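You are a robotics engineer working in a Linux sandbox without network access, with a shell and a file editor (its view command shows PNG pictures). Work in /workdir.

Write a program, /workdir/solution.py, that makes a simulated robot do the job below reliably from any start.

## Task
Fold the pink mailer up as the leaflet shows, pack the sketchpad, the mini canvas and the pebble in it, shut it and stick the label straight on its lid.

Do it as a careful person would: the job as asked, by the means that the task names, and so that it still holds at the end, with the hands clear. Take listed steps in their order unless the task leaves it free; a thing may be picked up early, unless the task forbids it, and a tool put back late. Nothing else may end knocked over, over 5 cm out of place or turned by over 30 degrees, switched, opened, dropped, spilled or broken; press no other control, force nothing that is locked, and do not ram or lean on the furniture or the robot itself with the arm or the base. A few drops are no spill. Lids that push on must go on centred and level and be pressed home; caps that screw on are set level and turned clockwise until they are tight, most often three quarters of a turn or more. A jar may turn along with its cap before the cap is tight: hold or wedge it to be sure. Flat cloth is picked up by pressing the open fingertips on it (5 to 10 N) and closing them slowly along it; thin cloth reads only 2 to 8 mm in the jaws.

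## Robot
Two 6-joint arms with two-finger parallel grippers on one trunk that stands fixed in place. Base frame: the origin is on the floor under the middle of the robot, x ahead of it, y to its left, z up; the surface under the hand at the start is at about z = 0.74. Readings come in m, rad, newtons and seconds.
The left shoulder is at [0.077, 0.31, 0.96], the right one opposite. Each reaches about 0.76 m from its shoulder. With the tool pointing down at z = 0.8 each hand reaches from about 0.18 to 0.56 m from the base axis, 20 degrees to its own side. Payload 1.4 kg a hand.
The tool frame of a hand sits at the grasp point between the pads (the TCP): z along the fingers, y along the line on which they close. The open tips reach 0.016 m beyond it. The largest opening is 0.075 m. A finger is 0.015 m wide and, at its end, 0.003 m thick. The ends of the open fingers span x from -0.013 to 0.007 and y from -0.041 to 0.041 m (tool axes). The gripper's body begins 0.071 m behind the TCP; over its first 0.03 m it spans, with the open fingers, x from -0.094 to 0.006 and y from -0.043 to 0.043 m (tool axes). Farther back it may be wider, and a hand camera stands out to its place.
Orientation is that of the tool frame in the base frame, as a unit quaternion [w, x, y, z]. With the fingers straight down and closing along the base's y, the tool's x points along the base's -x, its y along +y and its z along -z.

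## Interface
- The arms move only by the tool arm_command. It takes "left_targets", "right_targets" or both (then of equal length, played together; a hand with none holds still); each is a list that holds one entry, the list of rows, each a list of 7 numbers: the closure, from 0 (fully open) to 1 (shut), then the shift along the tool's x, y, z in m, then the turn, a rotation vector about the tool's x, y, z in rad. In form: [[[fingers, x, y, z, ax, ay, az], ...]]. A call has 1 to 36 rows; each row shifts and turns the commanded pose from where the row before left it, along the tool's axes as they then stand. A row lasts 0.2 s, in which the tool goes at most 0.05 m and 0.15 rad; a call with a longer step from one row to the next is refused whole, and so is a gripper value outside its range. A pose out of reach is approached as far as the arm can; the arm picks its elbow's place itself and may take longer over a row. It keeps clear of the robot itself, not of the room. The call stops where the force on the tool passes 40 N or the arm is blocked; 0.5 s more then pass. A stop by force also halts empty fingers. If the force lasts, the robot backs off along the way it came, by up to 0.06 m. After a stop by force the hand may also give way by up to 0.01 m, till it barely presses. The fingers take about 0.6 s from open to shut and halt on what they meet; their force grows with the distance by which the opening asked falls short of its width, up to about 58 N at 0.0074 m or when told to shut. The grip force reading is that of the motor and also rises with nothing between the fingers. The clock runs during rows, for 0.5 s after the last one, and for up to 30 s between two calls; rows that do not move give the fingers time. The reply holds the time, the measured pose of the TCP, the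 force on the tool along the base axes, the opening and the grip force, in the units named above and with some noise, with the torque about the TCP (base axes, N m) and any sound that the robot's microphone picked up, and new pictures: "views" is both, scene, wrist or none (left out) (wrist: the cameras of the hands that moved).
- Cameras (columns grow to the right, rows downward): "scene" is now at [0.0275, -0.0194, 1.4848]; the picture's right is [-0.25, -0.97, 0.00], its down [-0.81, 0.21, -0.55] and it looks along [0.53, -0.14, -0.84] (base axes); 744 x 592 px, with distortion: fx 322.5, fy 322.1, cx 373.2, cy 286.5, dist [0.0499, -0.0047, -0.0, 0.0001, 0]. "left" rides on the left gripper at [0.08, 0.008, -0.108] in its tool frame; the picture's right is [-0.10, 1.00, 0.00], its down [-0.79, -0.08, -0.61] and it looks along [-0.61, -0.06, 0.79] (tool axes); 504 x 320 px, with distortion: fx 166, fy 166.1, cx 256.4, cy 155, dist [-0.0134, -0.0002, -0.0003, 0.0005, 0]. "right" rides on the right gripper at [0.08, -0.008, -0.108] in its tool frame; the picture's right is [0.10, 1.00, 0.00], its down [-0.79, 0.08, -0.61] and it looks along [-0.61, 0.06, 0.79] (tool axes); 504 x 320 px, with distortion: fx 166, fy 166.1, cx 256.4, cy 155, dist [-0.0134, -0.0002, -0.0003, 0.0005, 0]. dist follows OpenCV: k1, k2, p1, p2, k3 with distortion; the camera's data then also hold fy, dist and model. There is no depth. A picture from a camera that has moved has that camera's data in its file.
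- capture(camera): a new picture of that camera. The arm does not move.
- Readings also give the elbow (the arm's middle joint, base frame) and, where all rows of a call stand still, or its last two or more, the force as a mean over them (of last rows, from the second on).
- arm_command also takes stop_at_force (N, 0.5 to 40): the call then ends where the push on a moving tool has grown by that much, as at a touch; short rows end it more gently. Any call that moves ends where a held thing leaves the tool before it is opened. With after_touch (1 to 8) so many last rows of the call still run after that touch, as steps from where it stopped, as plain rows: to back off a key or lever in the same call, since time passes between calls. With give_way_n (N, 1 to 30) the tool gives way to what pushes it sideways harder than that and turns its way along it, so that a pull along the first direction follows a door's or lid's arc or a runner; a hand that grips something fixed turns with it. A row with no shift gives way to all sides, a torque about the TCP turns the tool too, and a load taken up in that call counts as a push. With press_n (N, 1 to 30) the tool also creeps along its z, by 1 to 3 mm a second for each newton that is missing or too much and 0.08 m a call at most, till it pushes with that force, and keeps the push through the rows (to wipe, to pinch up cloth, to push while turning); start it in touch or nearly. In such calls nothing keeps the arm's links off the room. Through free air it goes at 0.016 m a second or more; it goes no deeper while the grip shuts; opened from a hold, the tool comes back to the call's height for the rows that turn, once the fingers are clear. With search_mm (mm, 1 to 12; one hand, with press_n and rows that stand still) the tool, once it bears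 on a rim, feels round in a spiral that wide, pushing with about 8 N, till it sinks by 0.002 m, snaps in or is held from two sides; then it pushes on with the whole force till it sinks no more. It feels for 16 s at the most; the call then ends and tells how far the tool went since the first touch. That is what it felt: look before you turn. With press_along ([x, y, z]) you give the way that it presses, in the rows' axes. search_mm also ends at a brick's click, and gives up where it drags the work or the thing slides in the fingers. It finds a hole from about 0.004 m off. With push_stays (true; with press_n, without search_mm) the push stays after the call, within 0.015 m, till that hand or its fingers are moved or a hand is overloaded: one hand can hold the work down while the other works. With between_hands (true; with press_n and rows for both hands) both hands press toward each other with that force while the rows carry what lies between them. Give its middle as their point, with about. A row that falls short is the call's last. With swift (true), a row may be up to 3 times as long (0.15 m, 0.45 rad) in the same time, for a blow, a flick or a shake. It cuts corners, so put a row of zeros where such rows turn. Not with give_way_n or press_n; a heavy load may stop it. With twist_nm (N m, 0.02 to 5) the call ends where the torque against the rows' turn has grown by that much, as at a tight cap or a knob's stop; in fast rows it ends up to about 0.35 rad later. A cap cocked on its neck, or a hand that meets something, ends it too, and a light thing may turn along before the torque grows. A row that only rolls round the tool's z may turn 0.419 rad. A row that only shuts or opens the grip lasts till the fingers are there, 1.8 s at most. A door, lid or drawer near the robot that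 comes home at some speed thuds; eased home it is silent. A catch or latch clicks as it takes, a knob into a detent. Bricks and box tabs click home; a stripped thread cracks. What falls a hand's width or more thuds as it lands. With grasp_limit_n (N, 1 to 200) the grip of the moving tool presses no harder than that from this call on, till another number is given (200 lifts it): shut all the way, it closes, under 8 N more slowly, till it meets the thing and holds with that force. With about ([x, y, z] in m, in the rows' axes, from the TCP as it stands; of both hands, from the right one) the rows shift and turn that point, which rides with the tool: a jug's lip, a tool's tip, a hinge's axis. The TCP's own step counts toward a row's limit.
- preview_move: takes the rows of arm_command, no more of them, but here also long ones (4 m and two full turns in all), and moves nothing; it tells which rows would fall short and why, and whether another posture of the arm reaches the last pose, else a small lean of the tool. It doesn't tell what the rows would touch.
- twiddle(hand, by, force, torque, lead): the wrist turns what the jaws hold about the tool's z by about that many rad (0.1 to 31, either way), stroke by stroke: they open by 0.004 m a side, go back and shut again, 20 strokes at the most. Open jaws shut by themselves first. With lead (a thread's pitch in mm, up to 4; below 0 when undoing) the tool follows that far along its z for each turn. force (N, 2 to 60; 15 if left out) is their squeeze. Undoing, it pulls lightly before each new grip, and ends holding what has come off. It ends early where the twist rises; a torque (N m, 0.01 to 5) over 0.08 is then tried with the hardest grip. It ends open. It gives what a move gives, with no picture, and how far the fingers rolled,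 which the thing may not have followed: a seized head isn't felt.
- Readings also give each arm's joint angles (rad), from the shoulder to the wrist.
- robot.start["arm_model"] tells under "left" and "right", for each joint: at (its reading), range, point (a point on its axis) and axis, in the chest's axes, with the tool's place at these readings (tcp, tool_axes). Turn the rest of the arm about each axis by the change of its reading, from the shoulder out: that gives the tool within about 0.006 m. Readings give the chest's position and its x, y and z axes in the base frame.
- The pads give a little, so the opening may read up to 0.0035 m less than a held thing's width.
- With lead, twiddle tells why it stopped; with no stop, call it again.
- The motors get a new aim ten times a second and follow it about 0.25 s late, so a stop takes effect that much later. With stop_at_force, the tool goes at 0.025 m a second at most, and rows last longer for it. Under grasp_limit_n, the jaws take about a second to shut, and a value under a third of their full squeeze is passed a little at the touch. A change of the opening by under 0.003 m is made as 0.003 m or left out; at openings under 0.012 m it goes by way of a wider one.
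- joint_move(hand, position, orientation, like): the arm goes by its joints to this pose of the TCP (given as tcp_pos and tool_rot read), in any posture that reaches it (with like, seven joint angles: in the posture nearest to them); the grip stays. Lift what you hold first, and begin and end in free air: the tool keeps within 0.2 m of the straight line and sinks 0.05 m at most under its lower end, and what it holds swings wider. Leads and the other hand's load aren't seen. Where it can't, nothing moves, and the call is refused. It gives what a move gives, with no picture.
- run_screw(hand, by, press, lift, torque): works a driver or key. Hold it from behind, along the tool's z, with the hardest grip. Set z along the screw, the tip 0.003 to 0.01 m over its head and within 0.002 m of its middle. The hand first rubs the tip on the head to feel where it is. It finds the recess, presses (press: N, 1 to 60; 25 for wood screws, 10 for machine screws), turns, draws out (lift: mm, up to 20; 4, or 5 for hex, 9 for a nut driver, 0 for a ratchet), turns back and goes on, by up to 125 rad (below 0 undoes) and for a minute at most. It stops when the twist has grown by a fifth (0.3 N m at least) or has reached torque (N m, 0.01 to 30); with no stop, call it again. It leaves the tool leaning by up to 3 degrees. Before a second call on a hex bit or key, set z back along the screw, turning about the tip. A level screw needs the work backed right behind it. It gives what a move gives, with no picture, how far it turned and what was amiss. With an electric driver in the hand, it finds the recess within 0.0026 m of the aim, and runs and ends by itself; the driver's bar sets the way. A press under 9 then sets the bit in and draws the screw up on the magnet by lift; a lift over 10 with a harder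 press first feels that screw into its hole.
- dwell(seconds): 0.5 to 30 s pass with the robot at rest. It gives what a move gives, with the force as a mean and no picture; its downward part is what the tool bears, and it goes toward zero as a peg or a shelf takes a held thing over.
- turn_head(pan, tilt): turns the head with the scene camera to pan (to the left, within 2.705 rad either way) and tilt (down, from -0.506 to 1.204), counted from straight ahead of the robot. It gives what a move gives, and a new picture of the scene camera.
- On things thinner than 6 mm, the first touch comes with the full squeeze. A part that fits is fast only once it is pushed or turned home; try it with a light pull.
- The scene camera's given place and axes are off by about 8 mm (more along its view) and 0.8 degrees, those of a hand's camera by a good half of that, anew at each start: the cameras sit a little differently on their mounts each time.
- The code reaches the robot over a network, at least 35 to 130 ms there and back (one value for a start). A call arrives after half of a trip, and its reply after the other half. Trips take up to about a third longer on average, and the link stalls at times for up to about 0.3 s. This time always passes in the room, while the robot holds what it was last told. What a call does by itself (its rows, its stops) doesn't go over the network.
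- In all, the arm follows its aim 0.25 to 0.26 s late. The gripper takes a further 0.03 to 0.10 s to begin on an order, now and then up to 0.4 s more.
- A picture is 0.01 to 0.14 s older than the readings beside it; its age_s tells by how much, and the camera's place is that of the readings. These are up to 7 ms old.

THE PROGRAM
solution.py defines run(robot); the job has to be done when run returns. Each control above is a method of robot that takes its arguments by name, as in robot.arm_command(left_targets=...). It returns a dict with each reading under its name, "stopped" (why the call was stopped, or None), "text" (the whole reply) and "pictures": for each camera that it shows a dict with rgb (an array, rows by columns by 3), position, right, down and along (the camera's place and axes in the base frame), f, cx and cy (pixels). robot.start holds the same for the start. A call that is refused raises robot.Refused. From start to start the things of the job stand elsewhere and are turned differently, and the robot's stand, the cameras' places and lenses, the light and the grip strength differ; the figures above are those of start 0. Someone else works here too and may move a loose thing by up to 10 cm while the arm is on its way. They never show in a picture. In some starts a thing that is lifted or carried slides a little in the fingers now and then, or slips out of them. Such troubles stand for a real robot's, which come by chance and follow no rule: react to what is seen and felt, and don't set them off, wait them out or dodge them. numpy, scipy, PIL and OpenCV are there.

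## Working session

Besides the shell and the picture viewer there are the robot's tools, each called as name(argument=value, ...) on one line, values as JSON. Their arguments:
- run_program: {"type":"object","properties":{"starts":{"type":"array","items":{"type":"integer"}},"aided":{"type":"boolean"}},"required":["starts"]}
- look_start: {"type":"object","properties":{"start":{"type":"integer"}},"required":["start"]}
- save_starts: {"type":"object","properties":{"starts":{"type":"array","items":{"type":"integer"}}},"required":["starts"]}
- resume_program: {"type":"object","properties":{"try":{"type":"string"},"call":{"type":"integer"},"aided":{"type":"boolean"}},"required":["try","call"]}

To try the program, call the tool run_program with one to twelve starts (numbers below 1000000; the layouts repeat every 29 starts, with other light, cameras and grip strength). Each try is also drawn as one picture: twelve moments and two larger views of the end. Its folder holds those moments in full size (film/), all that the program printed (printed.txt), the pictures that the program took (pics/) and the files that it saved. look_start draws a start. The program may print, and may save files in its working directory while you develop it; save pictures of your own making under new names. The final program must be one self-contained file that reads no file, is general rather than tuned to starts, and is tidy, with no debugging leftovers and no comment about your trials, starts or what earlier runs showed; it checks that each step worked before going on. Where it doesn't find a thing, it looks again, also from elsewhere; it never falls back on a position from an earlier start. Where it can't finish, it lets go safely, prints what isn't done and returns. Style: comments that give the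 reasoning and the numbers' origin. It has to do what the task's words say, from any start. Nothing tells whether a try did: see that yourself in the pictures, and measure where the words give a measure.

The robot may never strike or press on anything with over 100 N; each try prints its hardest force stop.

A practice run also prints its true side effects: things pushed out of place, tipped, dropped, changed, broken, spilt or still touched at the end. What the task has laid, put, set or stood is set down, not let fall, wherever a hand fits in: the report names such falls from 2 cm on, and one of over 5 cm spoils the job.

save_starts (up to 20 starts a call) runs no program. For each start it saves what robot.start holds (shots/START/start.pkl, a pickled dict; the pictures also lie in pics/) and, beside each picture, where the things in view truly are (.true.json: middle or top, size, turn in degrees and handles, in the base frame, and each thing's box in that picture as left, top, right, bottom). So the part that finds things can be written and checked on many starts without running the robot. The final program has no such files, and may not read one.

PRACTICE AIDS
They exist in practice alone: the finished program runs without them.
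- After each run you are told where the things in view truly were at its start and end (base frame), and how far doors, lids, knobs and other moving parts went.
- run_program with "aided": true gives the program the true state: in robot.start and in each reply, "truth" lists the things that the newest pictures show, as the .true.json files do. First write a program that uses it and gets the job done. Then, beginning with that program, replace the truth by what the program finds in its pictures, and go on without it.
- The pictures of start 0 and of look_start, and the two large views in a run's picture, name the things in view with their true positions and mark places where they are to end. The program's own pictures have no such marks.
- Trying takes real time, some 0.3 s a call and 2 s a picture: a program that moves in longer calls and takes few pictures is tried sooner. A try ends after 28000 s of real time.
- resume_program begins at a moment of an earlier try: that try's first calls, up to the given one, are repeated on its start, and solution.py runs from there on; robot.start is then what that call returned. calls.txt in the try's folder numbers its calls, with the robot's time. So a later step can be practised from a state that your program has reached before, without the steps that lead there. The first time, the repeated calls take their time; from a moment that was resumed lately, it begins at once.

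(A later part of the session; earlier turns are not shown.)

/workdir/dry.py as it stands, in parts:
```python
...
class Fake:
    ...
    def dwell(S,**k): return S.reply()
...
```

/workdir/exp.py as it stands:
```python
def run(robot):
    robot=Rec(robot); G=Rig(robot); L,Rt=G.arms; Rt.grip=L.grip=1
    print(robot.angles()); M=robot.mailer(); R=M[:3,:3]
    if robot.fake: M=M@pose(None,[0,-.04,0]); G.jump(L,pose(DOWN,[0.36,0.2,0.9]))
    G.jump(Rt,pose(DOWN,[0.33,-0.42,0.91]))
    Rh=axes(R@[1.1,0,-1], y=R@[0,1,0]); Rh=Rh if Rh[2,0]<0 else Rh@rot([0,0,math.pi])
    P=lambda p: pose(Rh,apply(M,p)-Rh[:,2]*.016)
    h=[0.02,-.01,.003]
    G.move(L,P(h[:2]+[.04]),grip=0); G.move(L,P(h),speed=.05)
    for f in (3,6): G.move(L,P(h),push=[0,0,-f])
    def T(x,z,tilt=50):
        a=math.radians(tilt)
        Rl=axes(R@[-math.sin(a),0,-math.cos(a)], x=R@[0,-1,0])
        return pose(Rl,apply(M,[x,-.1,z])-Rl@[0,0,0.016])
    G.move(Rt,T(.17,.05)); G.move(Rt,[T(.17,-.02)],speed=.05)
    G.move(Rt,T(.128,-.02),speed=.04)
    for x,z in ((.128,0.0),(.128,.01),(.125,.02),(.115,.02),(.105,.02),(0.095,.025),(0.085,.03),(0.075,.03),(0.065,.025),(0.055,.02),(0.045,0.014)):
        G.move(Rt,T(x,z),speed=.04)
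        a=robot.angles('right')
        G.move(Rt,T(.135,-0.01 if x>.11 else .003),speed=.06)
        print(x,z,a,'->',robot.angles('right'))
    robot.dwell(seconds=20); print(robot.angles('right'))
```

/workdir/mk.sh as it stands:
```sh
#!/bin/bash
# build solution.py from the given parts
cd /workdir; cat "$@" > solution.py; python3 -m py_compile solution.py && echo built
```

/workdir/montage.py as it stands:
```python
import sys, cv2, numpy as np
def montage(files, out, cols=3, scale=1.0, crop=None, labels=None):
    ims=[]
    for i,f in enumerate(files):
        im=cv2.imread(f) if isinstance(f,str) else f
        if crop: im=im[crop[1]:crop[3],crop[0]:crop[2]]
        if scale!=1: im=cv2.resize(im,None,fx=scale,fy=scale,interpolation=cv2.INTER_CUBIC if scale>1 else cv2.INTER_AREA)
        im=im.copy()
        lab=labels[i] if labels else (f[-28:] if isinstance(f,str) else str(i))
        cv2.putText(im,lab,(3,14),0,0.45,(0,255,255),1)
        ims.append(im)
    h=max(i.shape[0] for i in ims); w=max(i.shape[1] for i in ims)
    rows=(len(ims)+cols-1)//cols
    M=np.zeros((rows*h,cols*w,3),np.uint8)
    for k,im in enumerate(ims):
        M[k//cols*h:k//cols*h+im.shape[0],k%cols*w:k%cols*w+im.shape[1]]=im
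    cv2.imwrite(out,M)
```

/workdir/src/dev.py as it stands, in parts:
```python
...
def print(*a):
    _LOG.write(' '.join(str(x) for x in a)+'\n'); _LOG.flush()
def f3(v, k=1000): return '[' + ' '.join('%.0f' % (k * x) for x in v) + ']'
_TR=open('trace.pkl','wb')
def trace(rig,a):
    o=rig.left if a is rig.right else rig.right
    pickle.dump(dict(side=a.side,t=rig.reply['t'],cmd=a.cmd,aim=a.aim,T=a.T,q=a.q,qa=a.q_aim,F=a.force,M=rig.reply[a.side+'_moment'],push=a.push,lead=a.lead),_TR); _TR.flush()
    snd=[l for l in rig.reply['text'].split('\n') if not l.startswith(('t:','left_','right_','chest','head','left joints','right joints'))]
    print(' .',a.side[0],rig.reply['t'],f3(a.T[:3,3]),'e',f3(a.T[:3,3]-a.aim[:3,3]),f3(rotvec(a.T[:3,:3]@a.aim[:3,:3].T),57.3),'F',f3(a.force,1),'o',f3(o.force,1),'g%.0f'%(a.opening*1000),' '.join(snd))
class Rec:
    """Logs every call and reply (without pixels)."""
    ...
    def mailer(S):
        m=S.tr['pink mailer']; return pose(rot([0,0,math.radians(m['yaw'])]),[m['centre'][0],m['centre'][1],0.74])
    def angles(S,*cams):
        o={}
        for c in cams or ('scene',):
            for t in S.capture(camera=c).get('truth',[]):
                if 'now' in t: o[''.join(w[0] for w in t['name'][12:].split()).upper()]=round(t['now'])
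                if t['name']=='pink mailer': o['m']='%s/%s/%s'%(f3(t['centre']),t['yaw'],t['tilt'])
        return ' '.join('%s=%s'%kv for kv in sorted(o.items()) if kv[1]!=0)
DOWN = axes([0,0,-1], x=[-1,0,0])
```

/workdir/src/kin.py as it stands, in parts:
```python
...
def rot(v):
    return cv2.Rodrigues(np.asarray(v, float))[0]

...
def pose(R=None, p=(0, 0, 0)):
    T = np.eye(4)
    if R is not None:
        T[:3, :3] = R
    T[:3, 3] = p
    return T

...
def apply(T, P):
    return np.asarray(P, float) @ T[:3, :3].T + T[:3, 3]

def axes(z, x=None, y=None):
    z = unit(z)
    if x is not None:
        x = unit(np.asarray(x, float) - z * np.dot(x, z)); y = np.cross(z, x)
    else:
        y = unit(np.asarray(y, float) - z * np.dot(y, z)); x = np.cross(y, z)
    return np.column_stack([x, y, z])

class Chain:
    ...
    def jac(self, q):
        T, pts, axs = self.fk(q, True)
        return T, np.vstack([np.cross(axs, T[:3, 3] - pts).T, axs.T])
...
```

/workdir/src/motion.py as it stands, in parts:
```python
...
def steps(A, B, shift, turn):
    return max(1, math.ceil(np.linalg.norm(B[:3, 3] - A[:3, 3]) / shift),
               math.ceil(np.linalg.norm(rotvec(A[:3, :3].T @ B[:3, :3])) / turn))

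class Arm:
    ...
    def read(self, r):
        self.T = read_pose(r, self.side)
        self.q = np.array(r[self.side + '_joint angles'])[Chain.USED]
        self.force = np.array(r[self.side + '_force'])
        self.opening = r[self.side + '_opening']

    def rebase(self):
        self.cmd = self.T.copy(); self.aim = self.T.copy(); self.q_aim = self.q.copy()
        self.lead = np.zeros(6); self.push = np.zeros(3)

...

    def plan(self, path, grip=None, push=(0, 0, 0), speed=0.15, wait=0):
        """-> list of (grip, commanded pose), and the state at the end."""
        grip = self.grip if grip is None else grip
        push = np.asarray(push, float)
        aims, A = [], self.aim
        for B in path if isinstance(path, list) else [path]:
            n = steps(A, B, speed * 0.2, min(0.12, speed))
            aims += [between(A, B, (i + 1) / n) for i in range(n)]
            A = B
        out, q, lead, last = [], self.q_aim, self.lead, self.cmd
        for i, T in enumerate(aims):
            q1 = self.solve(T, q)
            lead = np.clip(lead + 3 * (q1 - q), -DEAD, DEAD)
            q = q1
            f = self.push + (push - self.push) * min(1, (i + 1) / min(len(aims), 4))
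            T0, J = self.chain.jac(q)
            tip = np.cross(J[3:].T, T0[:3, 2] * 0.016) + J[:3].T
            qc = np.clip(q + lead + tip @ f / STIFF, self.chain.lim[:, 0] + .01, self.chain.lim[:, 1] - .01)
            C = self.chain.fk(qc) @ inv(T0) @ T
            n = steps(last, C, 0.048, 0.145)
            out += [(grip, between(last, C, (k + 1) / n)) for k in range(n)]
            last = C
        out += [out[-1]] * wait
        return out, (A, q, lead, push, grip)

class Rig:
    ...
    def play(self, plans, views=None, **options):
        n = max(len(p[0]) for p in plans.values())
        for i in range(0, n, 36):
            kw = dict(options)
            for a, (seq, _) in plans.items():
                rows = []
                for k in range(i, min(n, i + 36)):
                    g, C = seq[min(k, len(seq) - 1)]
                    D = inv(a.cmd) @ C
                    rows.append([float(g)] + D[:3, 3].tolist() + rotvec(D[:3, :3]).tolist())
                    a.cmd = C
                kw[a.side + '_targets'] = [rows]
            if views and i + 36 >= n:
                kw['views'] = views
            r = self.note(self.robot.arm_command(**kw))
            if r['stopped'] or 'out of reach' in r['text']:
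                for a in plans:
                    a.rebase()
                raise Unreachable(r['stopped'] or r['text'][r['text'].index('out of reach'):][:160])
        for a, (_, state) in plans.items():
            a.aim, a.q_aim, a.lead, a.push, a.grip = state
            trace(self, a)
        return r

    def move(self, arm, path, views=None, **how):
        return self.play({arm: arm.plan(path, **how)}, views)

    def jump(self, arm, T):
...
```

```bash
cd /workdir; python3 - <<'E'
s=open('exp.py').read()
s=s.replace("Rh=axes(R@[1.1,0,-1], y=R@[0,1,0]); Rh=Rh if Rh[2,0]<0 else Rh@rot([0,0,math.pi])","Rh=axes([0.1,-1.1,-1], x=[-1,0,0])").replace("h=[0.02,-.01,.003]","h=[0.01,-.08,.003]").replace("grip=0)","grip=1)")
open('exp.py','w').write(s)
E
./mk.sh src/kin.py src/motion.py src/dev.py exp.py; python3 dry.py 4 | grep -E "FAIL|BODY|ARMS|tight|Error"
```

```text
built
7 r tcp [ 0.262 -0.358  0.798] q [-0.78  0.59  2.2   0.79  0.78 -0.58] wrist [ 0.28 -0.52  0.97]  BODY 0.009
8 r tcp [ 0.267 -0.362  0.728] q [-0.78  0.84  2.16  0.57  0.78 -0.58] wrist [ 0.28 -0.52  0.9 ]  BODY 0.002
14 r tcp [ 0.281 -0.316  0.773] q [-0.62  0.61  2.32  0.49  0.72 -0.35] wrist [ 0.29 -0.46  0.95]  BODY 0.006
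16 r tcp [ 0.284 -0.307  0.773] q [-0.58  0.59  2.34  0.44  0.71 -0.3 ] wrist [ 0.29 -0.45  0.95]  BODY 0.006
18 r tcp [ 0.289 -0.298  0.773] q [-0.54  0.58  2.36  0.38  0.71 -0.24] wrist [ 0.29 -0.44  0.95]  BODY 0.008
20 r tcp [ 0.293 -0.289  0.778] q [-0.5   0.55  2.38  0.34  0.7  -0.18] wrist [ 0.29 -0.43  0.96]  BODY 0.003
21 r tcp [ 0.278 -0.33   0.751] q [-0.66  0.71  2.27  0.48  0.75 -0.42] wrist [ 0.29 -0.48  0.93]  BODY 0.011
22 r tcp [ 0.296 -0.28   0.783] q [-0.46  0.52  2.4   0.31  0.7  -0.13] wrist [ 0.3  -0.42  0.96]  BODY 0.002
23 r tcp [ 0.278 -0.33   0.751] q [-0.66  0.71  2.27  0.48  0.75 -0.42] wrist [ 0.29 -0.48  0.93]  BODY 0.006
24 r tcp [ 0.3   -0.27   0.783] q [-0.43  0.51  2.42  0.26  0.69 -0.07] wrist [ 0.3  -0.41  0.96]  BODY 0.002
25 r tcp [ 0.278 -0.33   0.751] q [-0.66  0.71  2.27  0.48  0.75 -0.42] wrist [ 0.29 -0.48  0.93]  BODY 0.005
26 r tcp [ 0.304 -0.261  0.778] q [-0.39  0.53  2.44  0.18  0.69 -0.01] wrist [ 0.3  -0.4   0.96]  BODY 0.003
27 r tcp [ 0.278 -0.33   0.751] q [-0.66  0.71  2.27  0.48  0.75 -0.42] wrist [ 0.29 -0.48  0.93]  BODY 0.009
28 r tcp [ 0.307 -0.252  0.773] q [-0.35  0.54  2.45  0.1   0.69  0.06] wrist [ 0.3  -0.39  0.95]  BODY 0.008
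29 r tcp [ 0.278 -0.33   0.751] q [-0.66  0.71  2.27  0.48  0.75 -0.42] wrist [ 0.29 -0.48  0.93]  BODY 0.013
30 r tcp [ 0.311 -0.243  0.766] q [-0.31  0.56  2.46  0.02  0.7   0.12] wrist [ 0.3  -0.38  0.95]  BODY 0.015
```

```bash
cd /workdir; sed -i 's/Rl=axes(R@\[-math.sin(a),0,-math.cos(a)\], x=R@\[0,-1,0\])/Rl=axes([0,math.sin(a),-math.cos(a)], x=[-1,.5,.5])/' exp.py; ./mk.sh src/kin.py src/motion.py src/dev.py exp.py; python3 dry.py 4 | grep -E "FAIL|BODY|ARMS|tight|Error"
```

```text
built
8 r tcp [ 0.271 -0.363  0.727] q [-0.7   1.03  1.86  0.9   0.94 -0.31] wrist [ 0.34 -0.54  0.87]  BODY 0.006
9 r tcp [ 0.286 -0.321  0.733] q [-0.56  0.97  1.96  0.78  0.86 -0.16] wrist [ 0.35 -0.49  0.88]  BODY 0.014
```

resume_program(try="016_start4", call=18, aided=true)

```text
start 4: the program ran to its end; ended at 92 s after 55 calls; force stops 0; side effects: mailer front is still touched; mailer right inner is still touched; picture: runs/020_start4/film.png
truly, at the start (base frame, m): pink mailer middle [0.463, -0.244, 0.741], turned -112.0 degrees; sketchpad middle [0.675, 0.225, 0.754], turned -151.0 degrees; pink mailer inside top [0.466, -0.245, 0.743], turned -112.0 degrees; mini canvas middle [0.626, 0.148, 0.754], turned 125.0 degrees; pebble middle [0.584, 0.216, 0.755], turned -59.0 degrees; label middle [0.494, 0.114, 0.821], turned 121.0 degrees; pink mailer front wall middle [0.379, -0.21, 0.741], turned to 0.0 degrees (shut 90.0, open 0.0); pink mailer left front ear middle [0.424, -0.103, 0.741], turned to -0.0 degrees (shut 90.0, open 0.0); pink mailer right front ear middle [0.336, -0.318, 0.741], turned to -0.0 degrees (shut 90.0, open 0.0); label feeder middle [0.459, 0.093, 0.783], turned 121.0 degrees; pink mailer left outer wall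 middle [0.51, -0.128, 0.741], turned to -0.0 degrees (shut 90.0, open 0.0); pink mailer left wall top middle [0.523, -0.096, 0.741], turned to 0.0 degrees (shut 90.0, open 0.0); pink mailer left inner wall middle [0.536, -0.064, 0.741], turned to 0.0 degrees (shut 90.0, open 0.0); pink mailer right outer wall middle [0.415, -0.36, 0.741], turned to -0.0 degrees (shut 90.0, open 0.0); pink mailer right wall top middle [0.402, -0.392, 0.741], turned to 0.0 degrees (shut 90.0, open 0.0); pink mailer back wall middle [0.546, -0.278, 0.741], turned to -0.0 degrees (shut 90.0, open 0.0)
truly, at the end (base frame, m): pink mailer middle [0.426, -0.225, 0.742], turned -111.0 degrees; sketchpad middle [0.675, 0.225, 0.754], turned -151.0 degrees; pink mailer inside top [0.43, -0.226, 0.743], turned -111.0 degrees; mini canvas middle [0.626, 0.148, 0.754], turned 125.0 degrees; pebble middle [0.584, 0.217, 0.755], turned -59.0 degrees; label middle [0.494, 0.114, 0.821], turned 121.0 degrees; pink mailer front wall middle [0.342, -0.192, 0.741], turned to 0.0 degrees (shut 90.0, open 0.0); pink mailer right front ear middle [0.301, -0.3, 0.742], turned to 0.0 degrees (shut 90.0, open 0.0); pink mailer right outer wall middle [0.381, -0.341, 0.742], turned to 0.0 degrees (shut 90.0, open 0.0); pink mailer right wall top middle [0.368, -0.374, 0.742], turned to -0.2 degrees (shut 90.0, open 0.0); pink mailer left front ear middle [0.385, -0.084, 0.742], turned to 0.1 degrees (shut 90.0, open 0.0); pink mailer right inner wall middle [0.355, -0.406, 0.741], turned to 0.2 degrees (shut 90.0, open 0.0); pink mailer left outer wall middle [0.472, -0.108, 0.742], turned to 0.0 degrees (shut 90.0, open 0.0); pink mailer left wall top middle [0.484, -0.076, 0.742], turned to -0.0 degrees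 (shut 90.0, open 0.0); pink mailer back wall middle [0.511, -0.258, 0.742], turned to -0.0 degrees (shut 90.0, open 0.0); pink mailer right back ear middle [0.467, -0.365, 0.742], turned to 0.0 degrees (shut 90.0, open 0.0)
truly, parts that move: pink mailer front wall turns from 90 (shut) to 0 (open) degrees: 0 at the start, 0 to 0.2 on the way, 0 at the end; pink mailer left front ear turns from 90 (shut) to 0 (open) degrees: -0 at the start, -0 to 0.1 on the way, 0.1 at the end; pink mailer right front ear turns from 90 (shut) to 0 (open) degrees: -0 at the start, -0 to -0 on the way, 0 at the end; pink mailer left outer wall turns from 90 (shut) to 0 (open) degrees: -0 at the start, -0 to 0.1 on the way, 0 at the end; pink mailer left wall top turns from 90 (shut) to 0 (open) degrees: 0 at the start, 0 to 0 on the way, -0 at the end; pink mailer left inner wall turns from 90 (shut) to 0 (open) degrees: 0 at the start, 0 to 0 on the way, 0 at the end; pink mailer right outer wall turns from 90 (shut) to 0 (open) degrees: -0 at the start, -0 to -0 on the way, 0 at the end; pink mailer right wall top turns from 90 (shut) to 0 (open) degrees: 0 at the start, -0.2 to 0.1 on the way, -0.2 at the end
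```

```bash
cd /workdir; d=$(ls -d runs/* | tail -1); cat $d/log.txt
```

```text
m=[423 -230 741]/-112.0/0
 . r 18.8 [328 -419 905] e [-2 1 -5] [0 1 -0] F [-0 1 -1] o [0 -0 -0] g0 
 . l 22.2 [342 -197 792] e [-2 0 1] [0 0 0] F [-1 1 1] o [1 1 -1] g0 
 . l 23.6 [344 -200 761] e [-0 -2 7] [-1 -0 -0] F [-2 2 2] o [-0 0 -1] g0 
 . l 24.3 [344 -200 759] e [0 -3 6] [-1 0 -0] F [-1 2 3] o [-0 1 -0] g0 
 . l 25.1 [345 -199 758] e [1 -2 4] [-0 0 -0] F [-1 2 8] o [-0 -1 -0] g0 
 . r 27.5 [265 -362 798] e [-2 0 -2] [0 -0 -0] F [-0 -1 0] o [-0 1 8] g0 
 . r 29.7 [270 -364 762] e [3 -2 32] [3 0 -1] F [-4 -2 17] o [-0 1 8] g0 
 . r 31.5 [281 -350 758] e [-1 -27 28] [-2 3 -4] F [-10 -16 21] o [-1 2 7] g0 
 . r 32.7 [284 -347 756] e [1 -24 6] [-3 2 -4] F [-6 -12 10] o [1 3 7] g0 
 . r 33.7 [282 -350 756] e [2 -20 16] [-2 1 -2] F [-6 -9 16] o [-0 4 7] g0 
0.128 0.0 m=[426 -224 742]/-111.0/0 -> m=[426 -224 742]/-111.0/0
 . r 35.0 [281 -331 760] e [-1 -8 0] [-2 0 -0] F [-1 -2 2] o [-1 4 8] g0 
 . r 36.0 [281 -333 764] e [2 -3 24] [1 1 -0] F [-3 -0 16] o [-1 2 8] g0 
0.128 0.01 m=[426 -224 742]/-111.0/0 -> m=[426 -224 742]/-111.0/0
 . r 37.5 [281 -319 770] e [-2 1 -1] [0 1 0] F [0 -1 -0] o [-0 3 8] g0 
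 . r 38.7 [283 -326 767] e [3 4 27] [3 1 -0] F [-2 3 16] o [0 3 8] g0 
0.125 0.02 m=[426 -224 742]/-111.0/0 -> m=[426 -224 742]/-111.0/0
 . r 40.4 [286 -308 774] e [-2 3 3] [1 1 -1] F [0 -1 -0] o [-1 3 9] g0 
 . r 41.8 [286 -321 768] e [6 9 27] [4 -1 0] F [0 5 15] o [-0 3 7] g0 
0.115 0.02 m=[426 -224 742]/-111.0/0 -> m=[426 -224 742]/-111.0/0
 . r 43.7 [291 -300 773] e [-0 3 3] [1 -0 -1] F [0 -1 -1] o [-1 2 9] g0 
 . r 44.9 [282 -324 764] e [2 6 11] [2 -1 1] F [1 3 7] o [-1 2 6] g0 
0.105 0.02 m=[426 -224 742]/-111.0/0 -> m=[426 -224 742]/-111.0/0
 . r 46.7 [291 -292 776] e [-4 1 0] [0 0 0] F [1 -1 -1] o [-1 2 9] g0 
 . r 48.2 [282 -324 765] e [3 6 12] [2 -1 0] F [1 2 4] o [0 3 7] g0 
0.095 0.025 m=[426 -224 742]/-111.0/0 -> m=[426 -224 742]/-111.0/0
 . r 50.5 [296 -283 779] e [-2 0 -2] [0 0 -0] F [0 -1 -1] o [-0 1 9] g0 
 . r 52.3 [283 -324 765] e [3 5 11] [2 -1 0] F [1 3 5] o [-0 3 9] g0 
0.085 0.03 m=[426 -224 742]/-111.0/0 -> m=[426 -224 742]/-111.0/0
 . r 54.7 [299 -273 780] e [-3 1 -0] [0 0 0] F [0 -0 1] o [-1 3 8] g0 
 . r 56.6 [282 -325 765] e [2 5 12] [2 -1 0] F [1 3 5] o [-0 3 8] g0 
0.075 0.03 m=[426 -224 742]/-111.0/0 -> m=[426 -224 742]/-111.0/0
 . r 59.2 [303 -264 774] e [-3 1 -1] [-0 0 0] F [0 -0 -0] o [-1 2 8] g0 
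 . r 61.3 [284 -324 766] e [4 6 13] [2 -1 0] F [-0 3 5] o [-0 3 8] g0 
0.065 0.025 m=[426 -224 742]/-111.0/0 -> m=[426 -224 742]/-111.0/0
 . r 64.1 [306 -255 770] e [-4 1 -1] [-0 0 -0] F [1 -0 -0] o [-1 3 10] g0 
 . r 66.2 [284 -325 766] e [4 5 13] [2 -1 -0] F [1 4 5] o [-0 3 8] g0 
0.055 0.02 m=[426 -224 742]/-111.0/0 -> m=[426 -224 742]/-111.0/0
 . r 69.3 [312 -246 764] e [-1 0 -0] [-0 0 0] F [0 -1 -0] o [-0 2 9] g0 
 . r 71.6 [285 -323 766] e [5 7 12] [2 -1 -0] F [0 4 7] o [1 2 7] g0 
0.045 0.014 m=[426 -224 741]/-111.0/0 -> m=[426 -225 742]/-111.0/0
m=[426 -225 742]/-111.0/0
```

```bash
cd /workdir; python3 - <<'E'
s=open('src/motion.py').read()
s=s.replace("def plan(self, path, grip=None, push=(0, 0, 0), speed=0.15, wait=0):","def plan(self, path, grip=None, push=(0, 0, 0), at=(0, 0, 0.016), speed=0.15, turn=None, wait=0):")
s=s.replace("n = steps(A, B, speed * 0.2, min(0.12, speed))","n = steps(A, B, speed * 0.2, turn * 0.2 if turn else min(0.12, speed))")
s=s.replace("""            f = self.push + (push - self.push) * min(1, (i + 1) / min(len(aims), 4))
            T0, J = self.chain.jac(q)
            tip = np.cross(J[3:].T, T0[:3, 2] * 0.016) + J[:3].T
""","""            u = min(1, (i + 1) / min(len(aims), 4))
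            f = self.push + (push - self.push) * u
            T0, J = self.chain.jac(q)
            tip = np.cross(J[3:].T, T0[:3, :3] @ (self.at + (at - self.at) * u)) + J[:3].T
""")
s=s.replace("push = np.asarray(push, float)\n","push, at = np.asarray(push, float), np.asarray(at, float)\n")
s=s.replace("self.lead = np.zeros(6); self.push = np.zeros(3)","self.lead = np.zeros(6); self.push = np.zeros(3); self.at = np.array([0, 0, 0.016])")
s=s.replace("(A, q, lead, push, grip)","(A, q, lead, push, at, grip)").replace("a.aim, a.q_aim, a.lead, a.push, a.grip = state","a.aim, a.q_aim, a.lead, a.push, a.at, a.grip = state")
s=s.replace("def move(self, arm, path, views=None, **how):\n        return self.play({arm: arm.plan(path, **how)}, views)","def move(self, arm, path, views=None, squeeze=None, **how):\n        return self.play({arm: arm.plan(path, **how)}, views, **({'grasp_limit_n': squeeze} if squeeze else {}))")
s=s.replace("        self.opening = r[self.side + '_opening']","        self.opening = r[self.side + '_opening']\n        self.squeeze = r[self.side + '_finger_force']")
open('src/motion.py','w').write(s)
s=open('src/dev.py').read()
s=s.replace("'g%.0f'%(a.opening*1000),","'g%.1f/%.0f'%(a.opening*1000,a.squeeze),'LOW %.3f'%low if low<.748 else '',")
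s=s.replace("    snd=[","    low=apply(a.aim,BULK)[:,2].min()\n    snd=[")
s=s.replace("def trace(","BULK=np.array([[x,y,z] for x in (-.094,.006) for y in (-.043,.043) for z in (-.071,-.101)]+[[x,y,z] for x in (.06,.1) for y in (-.025,.025) for z in (-.09,-.125)])\ndef trace(")
open('src/dev.py','w').write(s)
E
cat > exp.py <<'E'
def run(robot):
    robot=Rec(robot); G=Rig(robot); L,Rt=G.arms; M=robot.mailer(); R=M[:3,:3]
    G.jump(Rt,pose(DOWN,[0.36,-0.35,0.9]))
    def T(x2,a,o,z=0.003):
        a=math.radians(a)
        Rl=axes(R@[math.sin(a),0,-math.cos(a)], x=R@[0,-1,0])
        return pose(Rl,apply(M,[x2,-.085,z])-Rl@[-.003,o/2,0.016])
    f2=lambda o:[-.003,o/2,.016]
    G.move(Rt,T(.08,-4,.075,.03),views='wrist'); G.move(Rt,T(.08,-4,.075),speed=.05)
    for f in (8,16): G.move(Rt,T(.08,-4,.075),push=[0,0,-f],at=[-.003,0,.016])
    o=.064
    G.move(Rt,T(.08+.002,-4,o+.004),grip=1-(o-.002)/.075,push=[0,0,-18],at=[-.003,0.01,.016],wait=3,views='wrist')
    print(robot.angles('right'))
    G.move(Rt,T(.08+.002,-3,o),grip=1,squeeze=7,push=[0,0,-20],at=f2(o),wait=3)
    for a in (2,7,12,18,25,32):
        G.move(Rt,T(.082,a,o),push=[0,0,-20],at=f2(o),turn=.15); print(a,robot.angles('right'))
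    G.move(Rt,T(.082,32,o),grip=0,squeeze=200,wait=3); G.move(Rt,T(.07,20,.075,.05))
    print(robot.angles('right'))
E
./mk.sh src/kin.py src/motion.py src/dev.py exp.py; python3 dry.py 0 | grep -E "FAIL|BODY|ARMS|tight|Error"; grep LOW log.txt
```

```text
built
```

run_program(starts=[0], aided=true)

```text
start 0: the program ran to its end; ended at 20 s after 23 calls; force stops 0; side effects: none; picture: runs/021_start0/film.png
truly, at the start (base frame, m): pink mailer middle [0.41, -0.205, 0.741], turned -80.0 degrees; sketchpad middle [0.33, 0.119, 0.754], turned 3.0 degrees; pink mailer inside top [0.414, -0.205, 0.743], turned -80.0 degrees; mini canvas middle [0.408, 0.166, 0.754], turned -81.0 degrees; pebble middle [0.415, 0.087, 0.755], turned 95.0 degrees; label middle [0.542, 0.138, 0.821], turned -85.0 degrees; pink mailer left front ear middle [0.302, -0.106, 0.741], turned to -0.0 degrees (shut 90.0, open 0.0); pink mailer left outer wall middle [0.389, -0.082, 0.741], turned to -0.0 degrees (shut 90.0, open 0.0); pink mailer front wall middle [0.321, -0.221, 0.741], turned to 0.0 degrees (shut 90.0, open 0.0); pink mailer left wall top middle [0.383, -0.048, 0.741], turned to 0.0 degrees (shut 90.0, open 0.0); pink mailer left inner wall middle [0.377, -0.014, 0.741], turned to 0.0 degrees (shut 90.0, open 0.0); pink mailer left back ear middle [0.478, -0.076, 0.741], turned to 0.0 degrees (shut 90.0, open 0.0); pink mailer back wall middle [0.5, -0.19, 0.741], turned to -0.0 degrees (shut 90.0, open 0.0); pink mailer right front ear middle [0.342, -0.335, 0.741], turned to -0.0 degrees (shut 90.0, open 0.0); pink mailer right outer wall middle [0.432, -0.329, 0.741], turned to -0.0 degrees (shut 90.0, open 0.0); pink mailer left lid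 wing middle [0.57, -0.071, 0.741], turned to 0.0 degrees (shut 90.0, open 0.0)
truly, at the end (base frame, m): pink mailer middle [0.41, -0.203, 0.742], turned -81.0 degrees; sketchpad middle [0.33, 0.119, 0.754], turned 3.0 degrees; pink mailer inside top [0.414, -0.202, 0.743], turned -81.0 degrees; mini canvas middle [0.408, 0.166, 0.754], turned -81.0 degrees; pebble middle [0.415, 0.087, 0.755], turned 95.0 degrees; label middle [0.542, 0.138, 0.821], turned -85.0 degrees; pink mailer right front ear middle [0.34, -0.331, 0.746], turned to 9.5 degrees (shut 90.0, open 0.0); pink mailer right outer wall middle [0.43, -0.326, 0.742], turned to 0.1 degrees (shut 90.0, open 0.0); pink mailer right wall top middle [0.435, -0.361, 0.742], turned to -0.0 degrees (shut 90.0, open 0.0); pink mailer front wall middle [0.321, -0.217, 0.742], turned to 0.0 degrees (shut 90.0, open 0.0); pink mailer right inner wall middle [0.44, -0.395, 0.742], turned to -0.0 degrees (shut 90.0, open 0.0); pink mailer right back ear middle [0.516, -0.304, 0.742], turned to 0.0 degrees (shut 90.0, open 0.0); pink mailer back wall middle [0.5, -0.189, 0.742], turned to -0.0 degrees (shut 90.0, open 0.0); pink mailer left front ear middle [0.304, -0.102, 0.742], turned to 0.0 degrees (shut 90.0, open 0.0); pink mailer left outer wall middle [0.391, -0.079, 0.742], turned to 0.0 degrees (shut 90.0, open 0.0); pink mailer right lid wing middle [0.604, -0.279, 0.742], turned to 0.0 degrees (shut 90.0, open 0.0)
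truly, parts that move: pink mailer left front ear turns from 90 (shut) to 0 (open) degrees: -0 at the start, -0 to -0 on the way, 0 at the end; pink mailer left outer wall turns from 90 (shut) to 0 (open) degrees: -0 at the start, -0 to -0 on the way, 0 at the end; pink mailer front wall turns from 90 (shut) to 0 (open) degrees: 0 at the start, 0 to 0 on the way, 0 at the end; pink mailer left wall top turns from 90 (shut) to 0 (open) degrees: 0 at the start, 0 to 0 on the way, 0 at the end; pink mailer left inner wall turns from 90 (shut) to 0 (open) degrees: 0 at the start, 0 to 0 on the way, 0 at the end; pink mailer left back ear turns from 90 (shut) to 0 (open) degrees: 0 at the start, 0 to 0 on the way, 0 at the end; pink mailer back wall turns from 90 (shut) to 0 (open) degrees: -0 at the start, -0.1 to -0 on the way, -0 at the end; pink mailer right front ear turns from 90 (shut) to 0 (open) degrees: -0 at the start, -0 to 35.9 on the way, 9.5 at the end
```

```bash
cd /workdir; d=$(ls -d runs/* | tail -1); cat $d/log.txt; python3 -c "
from montage import montage
import glob
f=sorted(glob.glob('$d/pics/*right.png'))
montage(f[1:10],'m1.png',3,1.1)"
```

```text
 . r 1.2 [364 -351 904] e [4 -1 4] [-1 -1 -0] F [-0 0 1] o [-1 0 0] g75.0/0  
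 . r 2.6 [344 -336 781] e [-0 1 -2] [0 0 0] F [0 -0 -0] o [-0 0 1] g75.0/0  
 . r 3.8 [344 -337 758] e [-0 0 2] [0 0 0] F [0 1 6] o [0 0 2] g75.0/0  
 . r 4.6 [344 -336 757] e [-0 1 1] [-0 0 0] F [0 2 11] o [-0 -0 0] g74.7/0  
 . r 5.5 [343 -338 756] e [-1 -1 -0] [-1 0 0] F [1 2 18] o [-0 1 -0] g74.7/0  
 . r 6.9 [344 -340 755] e [1 -4 -1] [-2 -0 0] F [0 -0 19] o [0 -0 0] g62.1/3  
m=[410 -208 742]/-80.0/0
 . r 8.4 [344 -340 756] e [1 -6 -1] [-2 -0 0] F [1 -2 18] o [-0 -0 -1] g54.9/7  
 . r 9.5 [344 -338 758] e [1 -6 -2] [-1 -1 0] F [0 -1 19] o [-1 -0 -0] g54.6/6  
2 RFE=6 m=[410 -208 742]/-80.0/0
 . r 10.8 [344 -336 761] e [1 -5 -2] [-1 -0 0] F [1 -1 18] o [-0 1 0] g54.6/6  
7 RFE=11 m=[410 -208 742]/-80.0/0
 . r 12.6 [343 -333 764] e [1 -4 -2] [-1 -1 0] F [2 -1 16] o [-1 1 -0] g51.3/5  
12 RFE=16 m=[410 -207 742]/-80.0/0
 . r 14.1 [343 -330 765] e [1 -4 -3] [-1 -1 0] F [0 -2 17] o [-0 -0 -0] g51.3/5  
18 RFE=22 m=[410 -207 742]/-80.0/0
 . r 15.8 [342 -326 768] e [0 -3 -3] [-1 -0 -0] F [0 -1 19] o [-1 -0 1] g51.3/5  
25 RFE=29 m=[410 -207 742]/-80.0/0
 . r 17.4 [341 -322 769] e [-0 -2 -4] [-1 0 -0] F [-1 -3 16] o [-0 -0 1] g51.3/5  
32 RFE=36 m=[410 -207 742]/-80.0/0
 . r 18.9 [340 -327 778] e [-0 -8 5] [-3 1 0] F [1 -1 1] o [-1 1 0] g74.7/0  
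 . r 19.9 [342 -318 820] e [1 1 2] [0 -0 0] F [-0 1 -1] o [-1 0 0] g75.0/0  
RFE=10 m=[410 -203 742]/-81.0/0
```

View /workdir/m1.png

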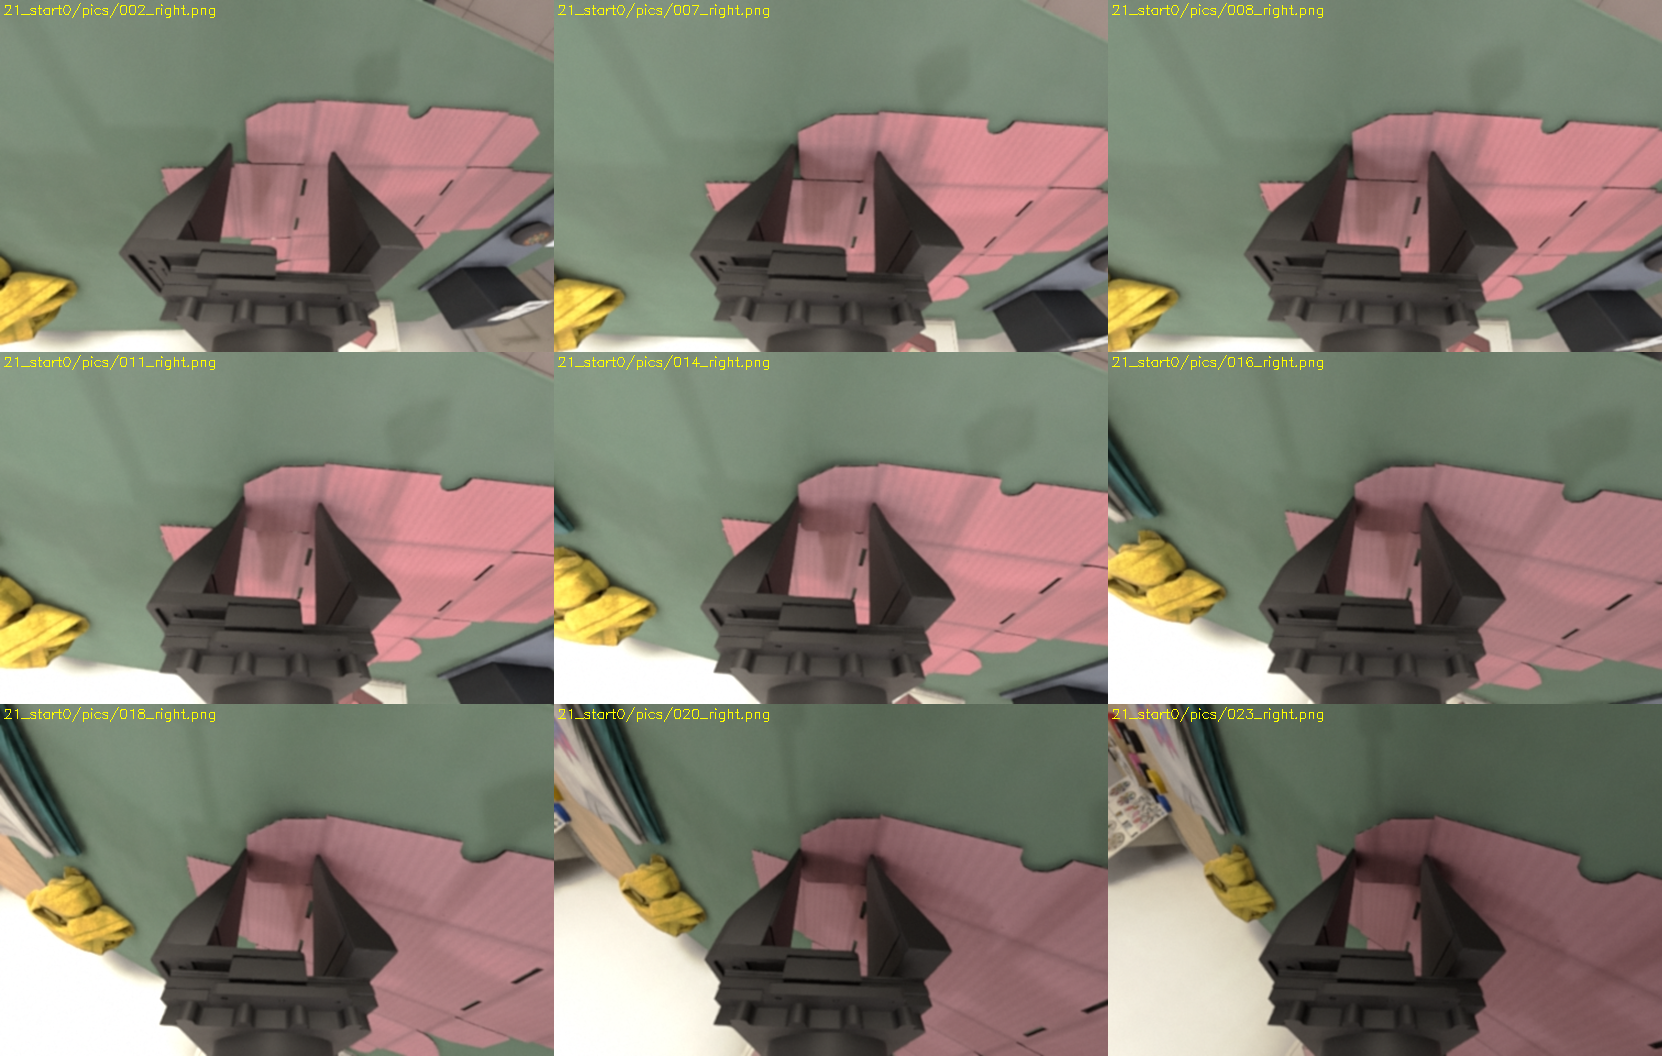

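```bash
cd /workdir
cat > exp.py <<'E'
def run(robot):
    robot=Rec(robot); G=Rig(robot); L,Rt=G.arms; M=robot.mailer(); R=M[:3,:3]
    G.jump(Rt,pose(DOWN,[0.36,-0.25,0.9]))
    def T(y2,a,o,z=0.003):
        a=math.radians(a)
        Rl=axes(R@[0,-math.sin(a),-math.cos(a)], x=R@[1,0,0])
        return pose(Rl,apply(M,[.04,y2,z])-Rl@[-.003,-o/2,0.016])
    f2=lambda o:[-.003,-o/2,.016]
    th=0
    for k,roll in enumerate((40,40,30,30,45)):
        G.move(Rt,T(-.053,-4,.075,.07),grip=0); G.move(Rt,T(-.053,-4,.075),speed=.08)
        G.move(Rt,T(-.053,-4,.075),push=[0,0,-16],at=[-.003,0,.016])
        o=.062*math.cos(math.radians(th))
        if th>40: o=.003
        G.move(Rt,T(-.057,-4,o+.004),grip=1-max(0,o-.002)/.075,push=[0,0,-18],at=[-.003,-o/6,.016],wait=3,speed=.03,squeeze=200 if k==0 else 25)
        G.move(Rt,T(-.057,-3,o),grip=1,squeeze=9 if k==0 else 20,push=[0,0,-20],at=f2(o),wait=3)
        print('gripped',robot.angles('right'))
        o=Rt.opening
        for a in (3,10,20,roll):
            G.move(Rt,T(-.057,a,o),push=[0,0,-20+a/6],at=f2(o),turn=.2,squeeze=15 if k==0 and a>=10 else None); print(a,robot.angles('right'),f3(robot._r.dwell(seconds=.5)['right_moment'],100) if not robot.fake else '')
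        G.move(Rt,T(-.057,roll-26,o),push=[0,0,-10],at=f2(o),turn=.3); print('back',robot.angles('right'))
        G.move(Rt,T(-.05,5,.075,.01),grip=0,squeeze=200,wait=3); G.move(Rt,T(-.05,0,.075,.07))
        print('REST',robot.angles('right'))
        th=robot.tr['pink mailer front wall']['now']; M=robot.mailer(); R=M[:3,:3]
E
./mk.sh src/kin.py src/motion.py src/dev.py exp.py; python3 dry.py 0 | grep -E "FAIL|BODY|ARMS|tight|Error"; grep LOW log.txt
```

```text
built
```

run_program(starts=[0], aided=true)

```text
start 0: the program crashed; ended at 24 s after 20 calls; force stops 0; side effects: none; picture: runs/022_start0/film.png
truly, at the start (base frame, m): pink mailer middle [0.41, -0.205, 0.741], turned -80.0 degrees; sketchpad middle [0.33, 0.119, 0.754], turned 3.0 degrees; pink mailer inside top [0.414, -0.205, 0.743], turned -80.0 degrees; mini canvas middle [0.408, 0.166, 0.754], turned -81.0 degrees; pebble middle [0.415, 0.087, 0.755], turned 95.0 degrees; label middle [0.542, 0.138, 0.821], turned -85.0 degrees; pink mailer left front ear middle [0.302, -0.106, 0.741], turned to -0.0 degrees (shut 90.0, open 0.0); pink mailer left outer wall middle [0.389, -0.082, 0.741], turned to -0.0 degrees (shut 90.0, open 0.0); pink mailer front wall middle [0.321, -0.221, 0.741], turned to 0.0 degrees (shut 90.0, open 0.0); pink mailer left wall top middle [0.383, -0.048, 0.741], turned to 0.0 degrees (shut 90.0, open 0.0); pink mailer left inner wall middle [0.377, -0.014, 0.741], turned to 0.0 degrees (shut 90.0, open 0.0); pink mailer left back ear middle [0.478, -0.076, 0.741], turned to 0.0 degrees (shut 90.0, open 0.0); pink mailer back wall middle [0.5, -0.19, 0.741], turned to -0.0 degrees (shut 90.0, open 0.0); pink mailer right front ear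 middle [0.342, -0.335, 0.741], turned to -0.0 degrees (shut 90.0, open 0.0); pink mailer right outer wall middle [0.432, -0.329, 0.741], turned to -0.0 degrees (shut 90.0, open 0.0); pink mailer left lid wing middle [0.57, -0.071, 0.741], turned to 0.0 degrees (shut 90.0, open 0.0)
truly, at the end (base frame, m): pink mailer middle [0.407, -0.206, 0.742], turned -81.0 degrees; sketchpad middle [0.33, 0.119, 0.754], turned 3.0 degrees; pink mailer inside top [0.411, -0.205, 0.743], turned -81.0 degrees; mini canvas middle [0.408, 0.166, 0.754], turned -81.0 degrees; pebble middle [0.415, 0.087, 0.755], turned 95.0 degrees; label middle [0.542, 0.138, 0.821], turned -85.0 degrees; pink mailer front wall middle [0.32, -0.22, 0.75], turned to 15.2 degrees (shut 90.0, open 0.0); pink mailer right front ear middle [0.34, -0.335, 0.749], turned to 0.0 degrees (shut 90.0, open 0.0); pink mailer right outer wall middle [0.428, -0.329, 0.742], turned to 0.4 degrees (shut 90.0, open 0.0); pink mailer right wall top middle [0.434, -0.364, 0.742], turned to -0.0 degrees (shut 90.0, open 0.0); pink mailer left front ear middle [0.301, -0.106, 0.749], turned to -0.0 degrees (shut 90.0, open 0.0); pink mailer right inner wall middle [0.439, -0.397, 0.742], turned to -0.0 degrees (shut 90.0, open 0.0); pink mailer back wall middle [0.497, -0.191, 0.742], turned to -0.2 degrees (shut 90.0, open 0.0); pink mailer right back ear middle [0.514, -0.306, 0.742], turned to 0.0 degrees (shut 90.0, open 0.0); pink mailer left outer wall middle [0.387, -0.083, 0.742], turned to 0.1 degrees (shut 90.0, open 0.0); pink mailer left wall top middle [0.381, -0.048, 0.742], turned to -0.0 degrees (shut 90.0, open 0.0)
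truly, parts that move: pink mailer left front ear turns from 90 (shut) to 0 (open) degrees: -0 at the start, -0 to -0 on the way, -0 at the end; pink mailer left outer wall turns from 90 (shut) to 0 (open) degrees: -0 at the start, -0 to 0.1 on the way, 0.1 at the end; pink mailer front wall turns from 90 (shut) to 0 (open) degrees: 0 at the start, 0 to 44.7 on the way, 15.2 at the end; pink mailer left wall top turns from 90 (shut) to 0 (open) degrees: 0 at the start, 0 to 0 on the way, -0 at the end; pink mailer left inner wall turns from 90 (shut) to 0 (open) degrees: 0 at the start, 0 to 0 on the way, 0 at the end; pink mailer left back ear turns from 90 (shut) to 0 (open) degrees: 0 at the start, 0 to 0 on the way, 0 at the end; pink mailer back wall turns from 90 (shut) to 0 (open) degrees: -0 at the start, -0.2 to -0 on the way, -0.2 at the end; pink mailer right front ear turns from 90 (shut) to 0 (open) degrees: -0 at the start, -0 to -0 on the way, 0 at the end
Traceback (most recent call last):
  File "solution.py", line 244, in run
    G.move(Rt,T(-.057,roll-26,o),push=[0,0,-10],at=f2(o),turn=.3); print('back',robot.angles('right'))
    ~~~~~~^^^^^^^^^^^^^^^^^^^^^^^^^^^^^^^^^^^^^^^^^^^^^^^^^^^^^^^
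  File "solution.py", line 176, in move
    return self.play({arm: arm.plan(path, **how)}, views, **({'grasp_limit_n': squeeze} if squeeze else {}))
           ~~~~~~~~~^^^^^^^^^^^^^^^^^^^^^^^^^^^^^^^^^^^^^^^^^^^^^^^^^^^^^^^^^^^^^^^^^^^^^^^^^^^^^^^^^^^^^^^^
  File "solution.py", line 169, in play
    raise Unreachable(r['stopped'] or r['text'][r['text'].index('out of reach'):][:160])
<run_path>.Unreachable: stopped in row 6 (right hand): the held thing left the tool; the commanded pose is now the measured one
```

```bash
cd /workdir; d=$(ls -d runs/* | tail -1); cut -c1-110 $d/log.txt
```

```text
 . r 1.1 [363 -250 903] e [3 1 3] [-0 -1 0] F [0 0 1] o [-1 0 0] g75.0/0  
 . r 4.8 [326 -262 823] e [-2 1 -0] [0 0 0] F [1 0 -1] o [-0 0 1] g75.0/0  
 . r 6.4 [325 -263 758] e [-3 1 2] [-0 0 1] F [-1 -0 8] o [0 0 -0] g75.0/0  
 . r 7.1 [323 -261 756] e [-4 2 0] [0 1 1] F [1 0 20] o [-0 -1 -0] g74.7/0  
 . r 8.5 [323 -261 756] e [-5 2 -0] [0 1 1] F [-1 -1 20] o [-0 -1 0] g61.8/12  
 . r 9.9 [323 -262 757] e [-7 1 -0] [-0 2 1] F [-1 0 22] o [-0 -1 -0] g61.8/13  
gripped FW=2 m=[409 -205 742]/-80.0/0
 . r 11.2 [326 -262 760] e [-6 1 -1] [-0 2 0] F [-1 0 19] o [-0 -0 -1] g61.2/10  
3 FW=8 m=[409 -205 742]/-80.0/0 [15 -68 11]
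 . r 14.2 [329 -262 762] e [-5 0 -2] [0 1 0] F [-2 0 18] o [0 -0 1] g60.0/10  
10 FW=15 m=[409 -205 741]/-80.0/0 [14 -68 15]
 . r 17.0 [334 -261 766] e [-4 0 -3] [0 1 0] F [-2 1 14] o [0 1 1] g60.0/10  
20 FW=25 m=[409 -205 741]/-80.0/0 [12 -60 9]
 . r 20.5 [344 -260 771] e [-4 -0 -4] [1 1 0] F [-3 0 12] o [1 -0 -1] g58.8/13  
40 FW=45 m=[409 -205 741]/-80.0/0 [11 -29 11]
```

```bash
cd /workdir; python3 - <<'E'
s=open('exp.py').read()
s=s.replace("""        G.move(Rt,T(-.057,roll-26,o),push=[0,0,-10],at=f2(o),turn=.3); print('back',robot.angles('right'))
        G.move(Rt,T(-.05,5,.075,.01),grip=0,squeeze=200,wait=3); G.move(Rt,T(-.05,0,.075,.07))""",
"""        G.move(Rt,T(-.057,roll-15,.075 if o>.02 else .03,.005),grip=0 if o>.02 else .6,squeeze=200,turn=.4,wait=1); G.move(Rt,T(-.057,roll-30,.075 if o>.02 else .03,.08))""")
s=s.replace("for a in (3,10,20,roll):","for a in (10,20,roll):")
open('exp.py','w').write(s)
s=open('src/motion.py').read()
s=s.replace("""                for a in plans:
                    a.rebase()
                raise""","""                for a in plans:
                    a.rebase()
                if 'left the tool' in (r['stopped'] or ''):
                    print('SLIP'); return r
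                raise""")
open('src/motion.py','w').write(s)
E
./mk.sh src/kin.py src/motion.py src/dev.py exp.py; python3 dry.py 0 | grep -E "FAIL|BODY|ARMS|tight|Error"; grep LOW log.txt
```

```text
built
```

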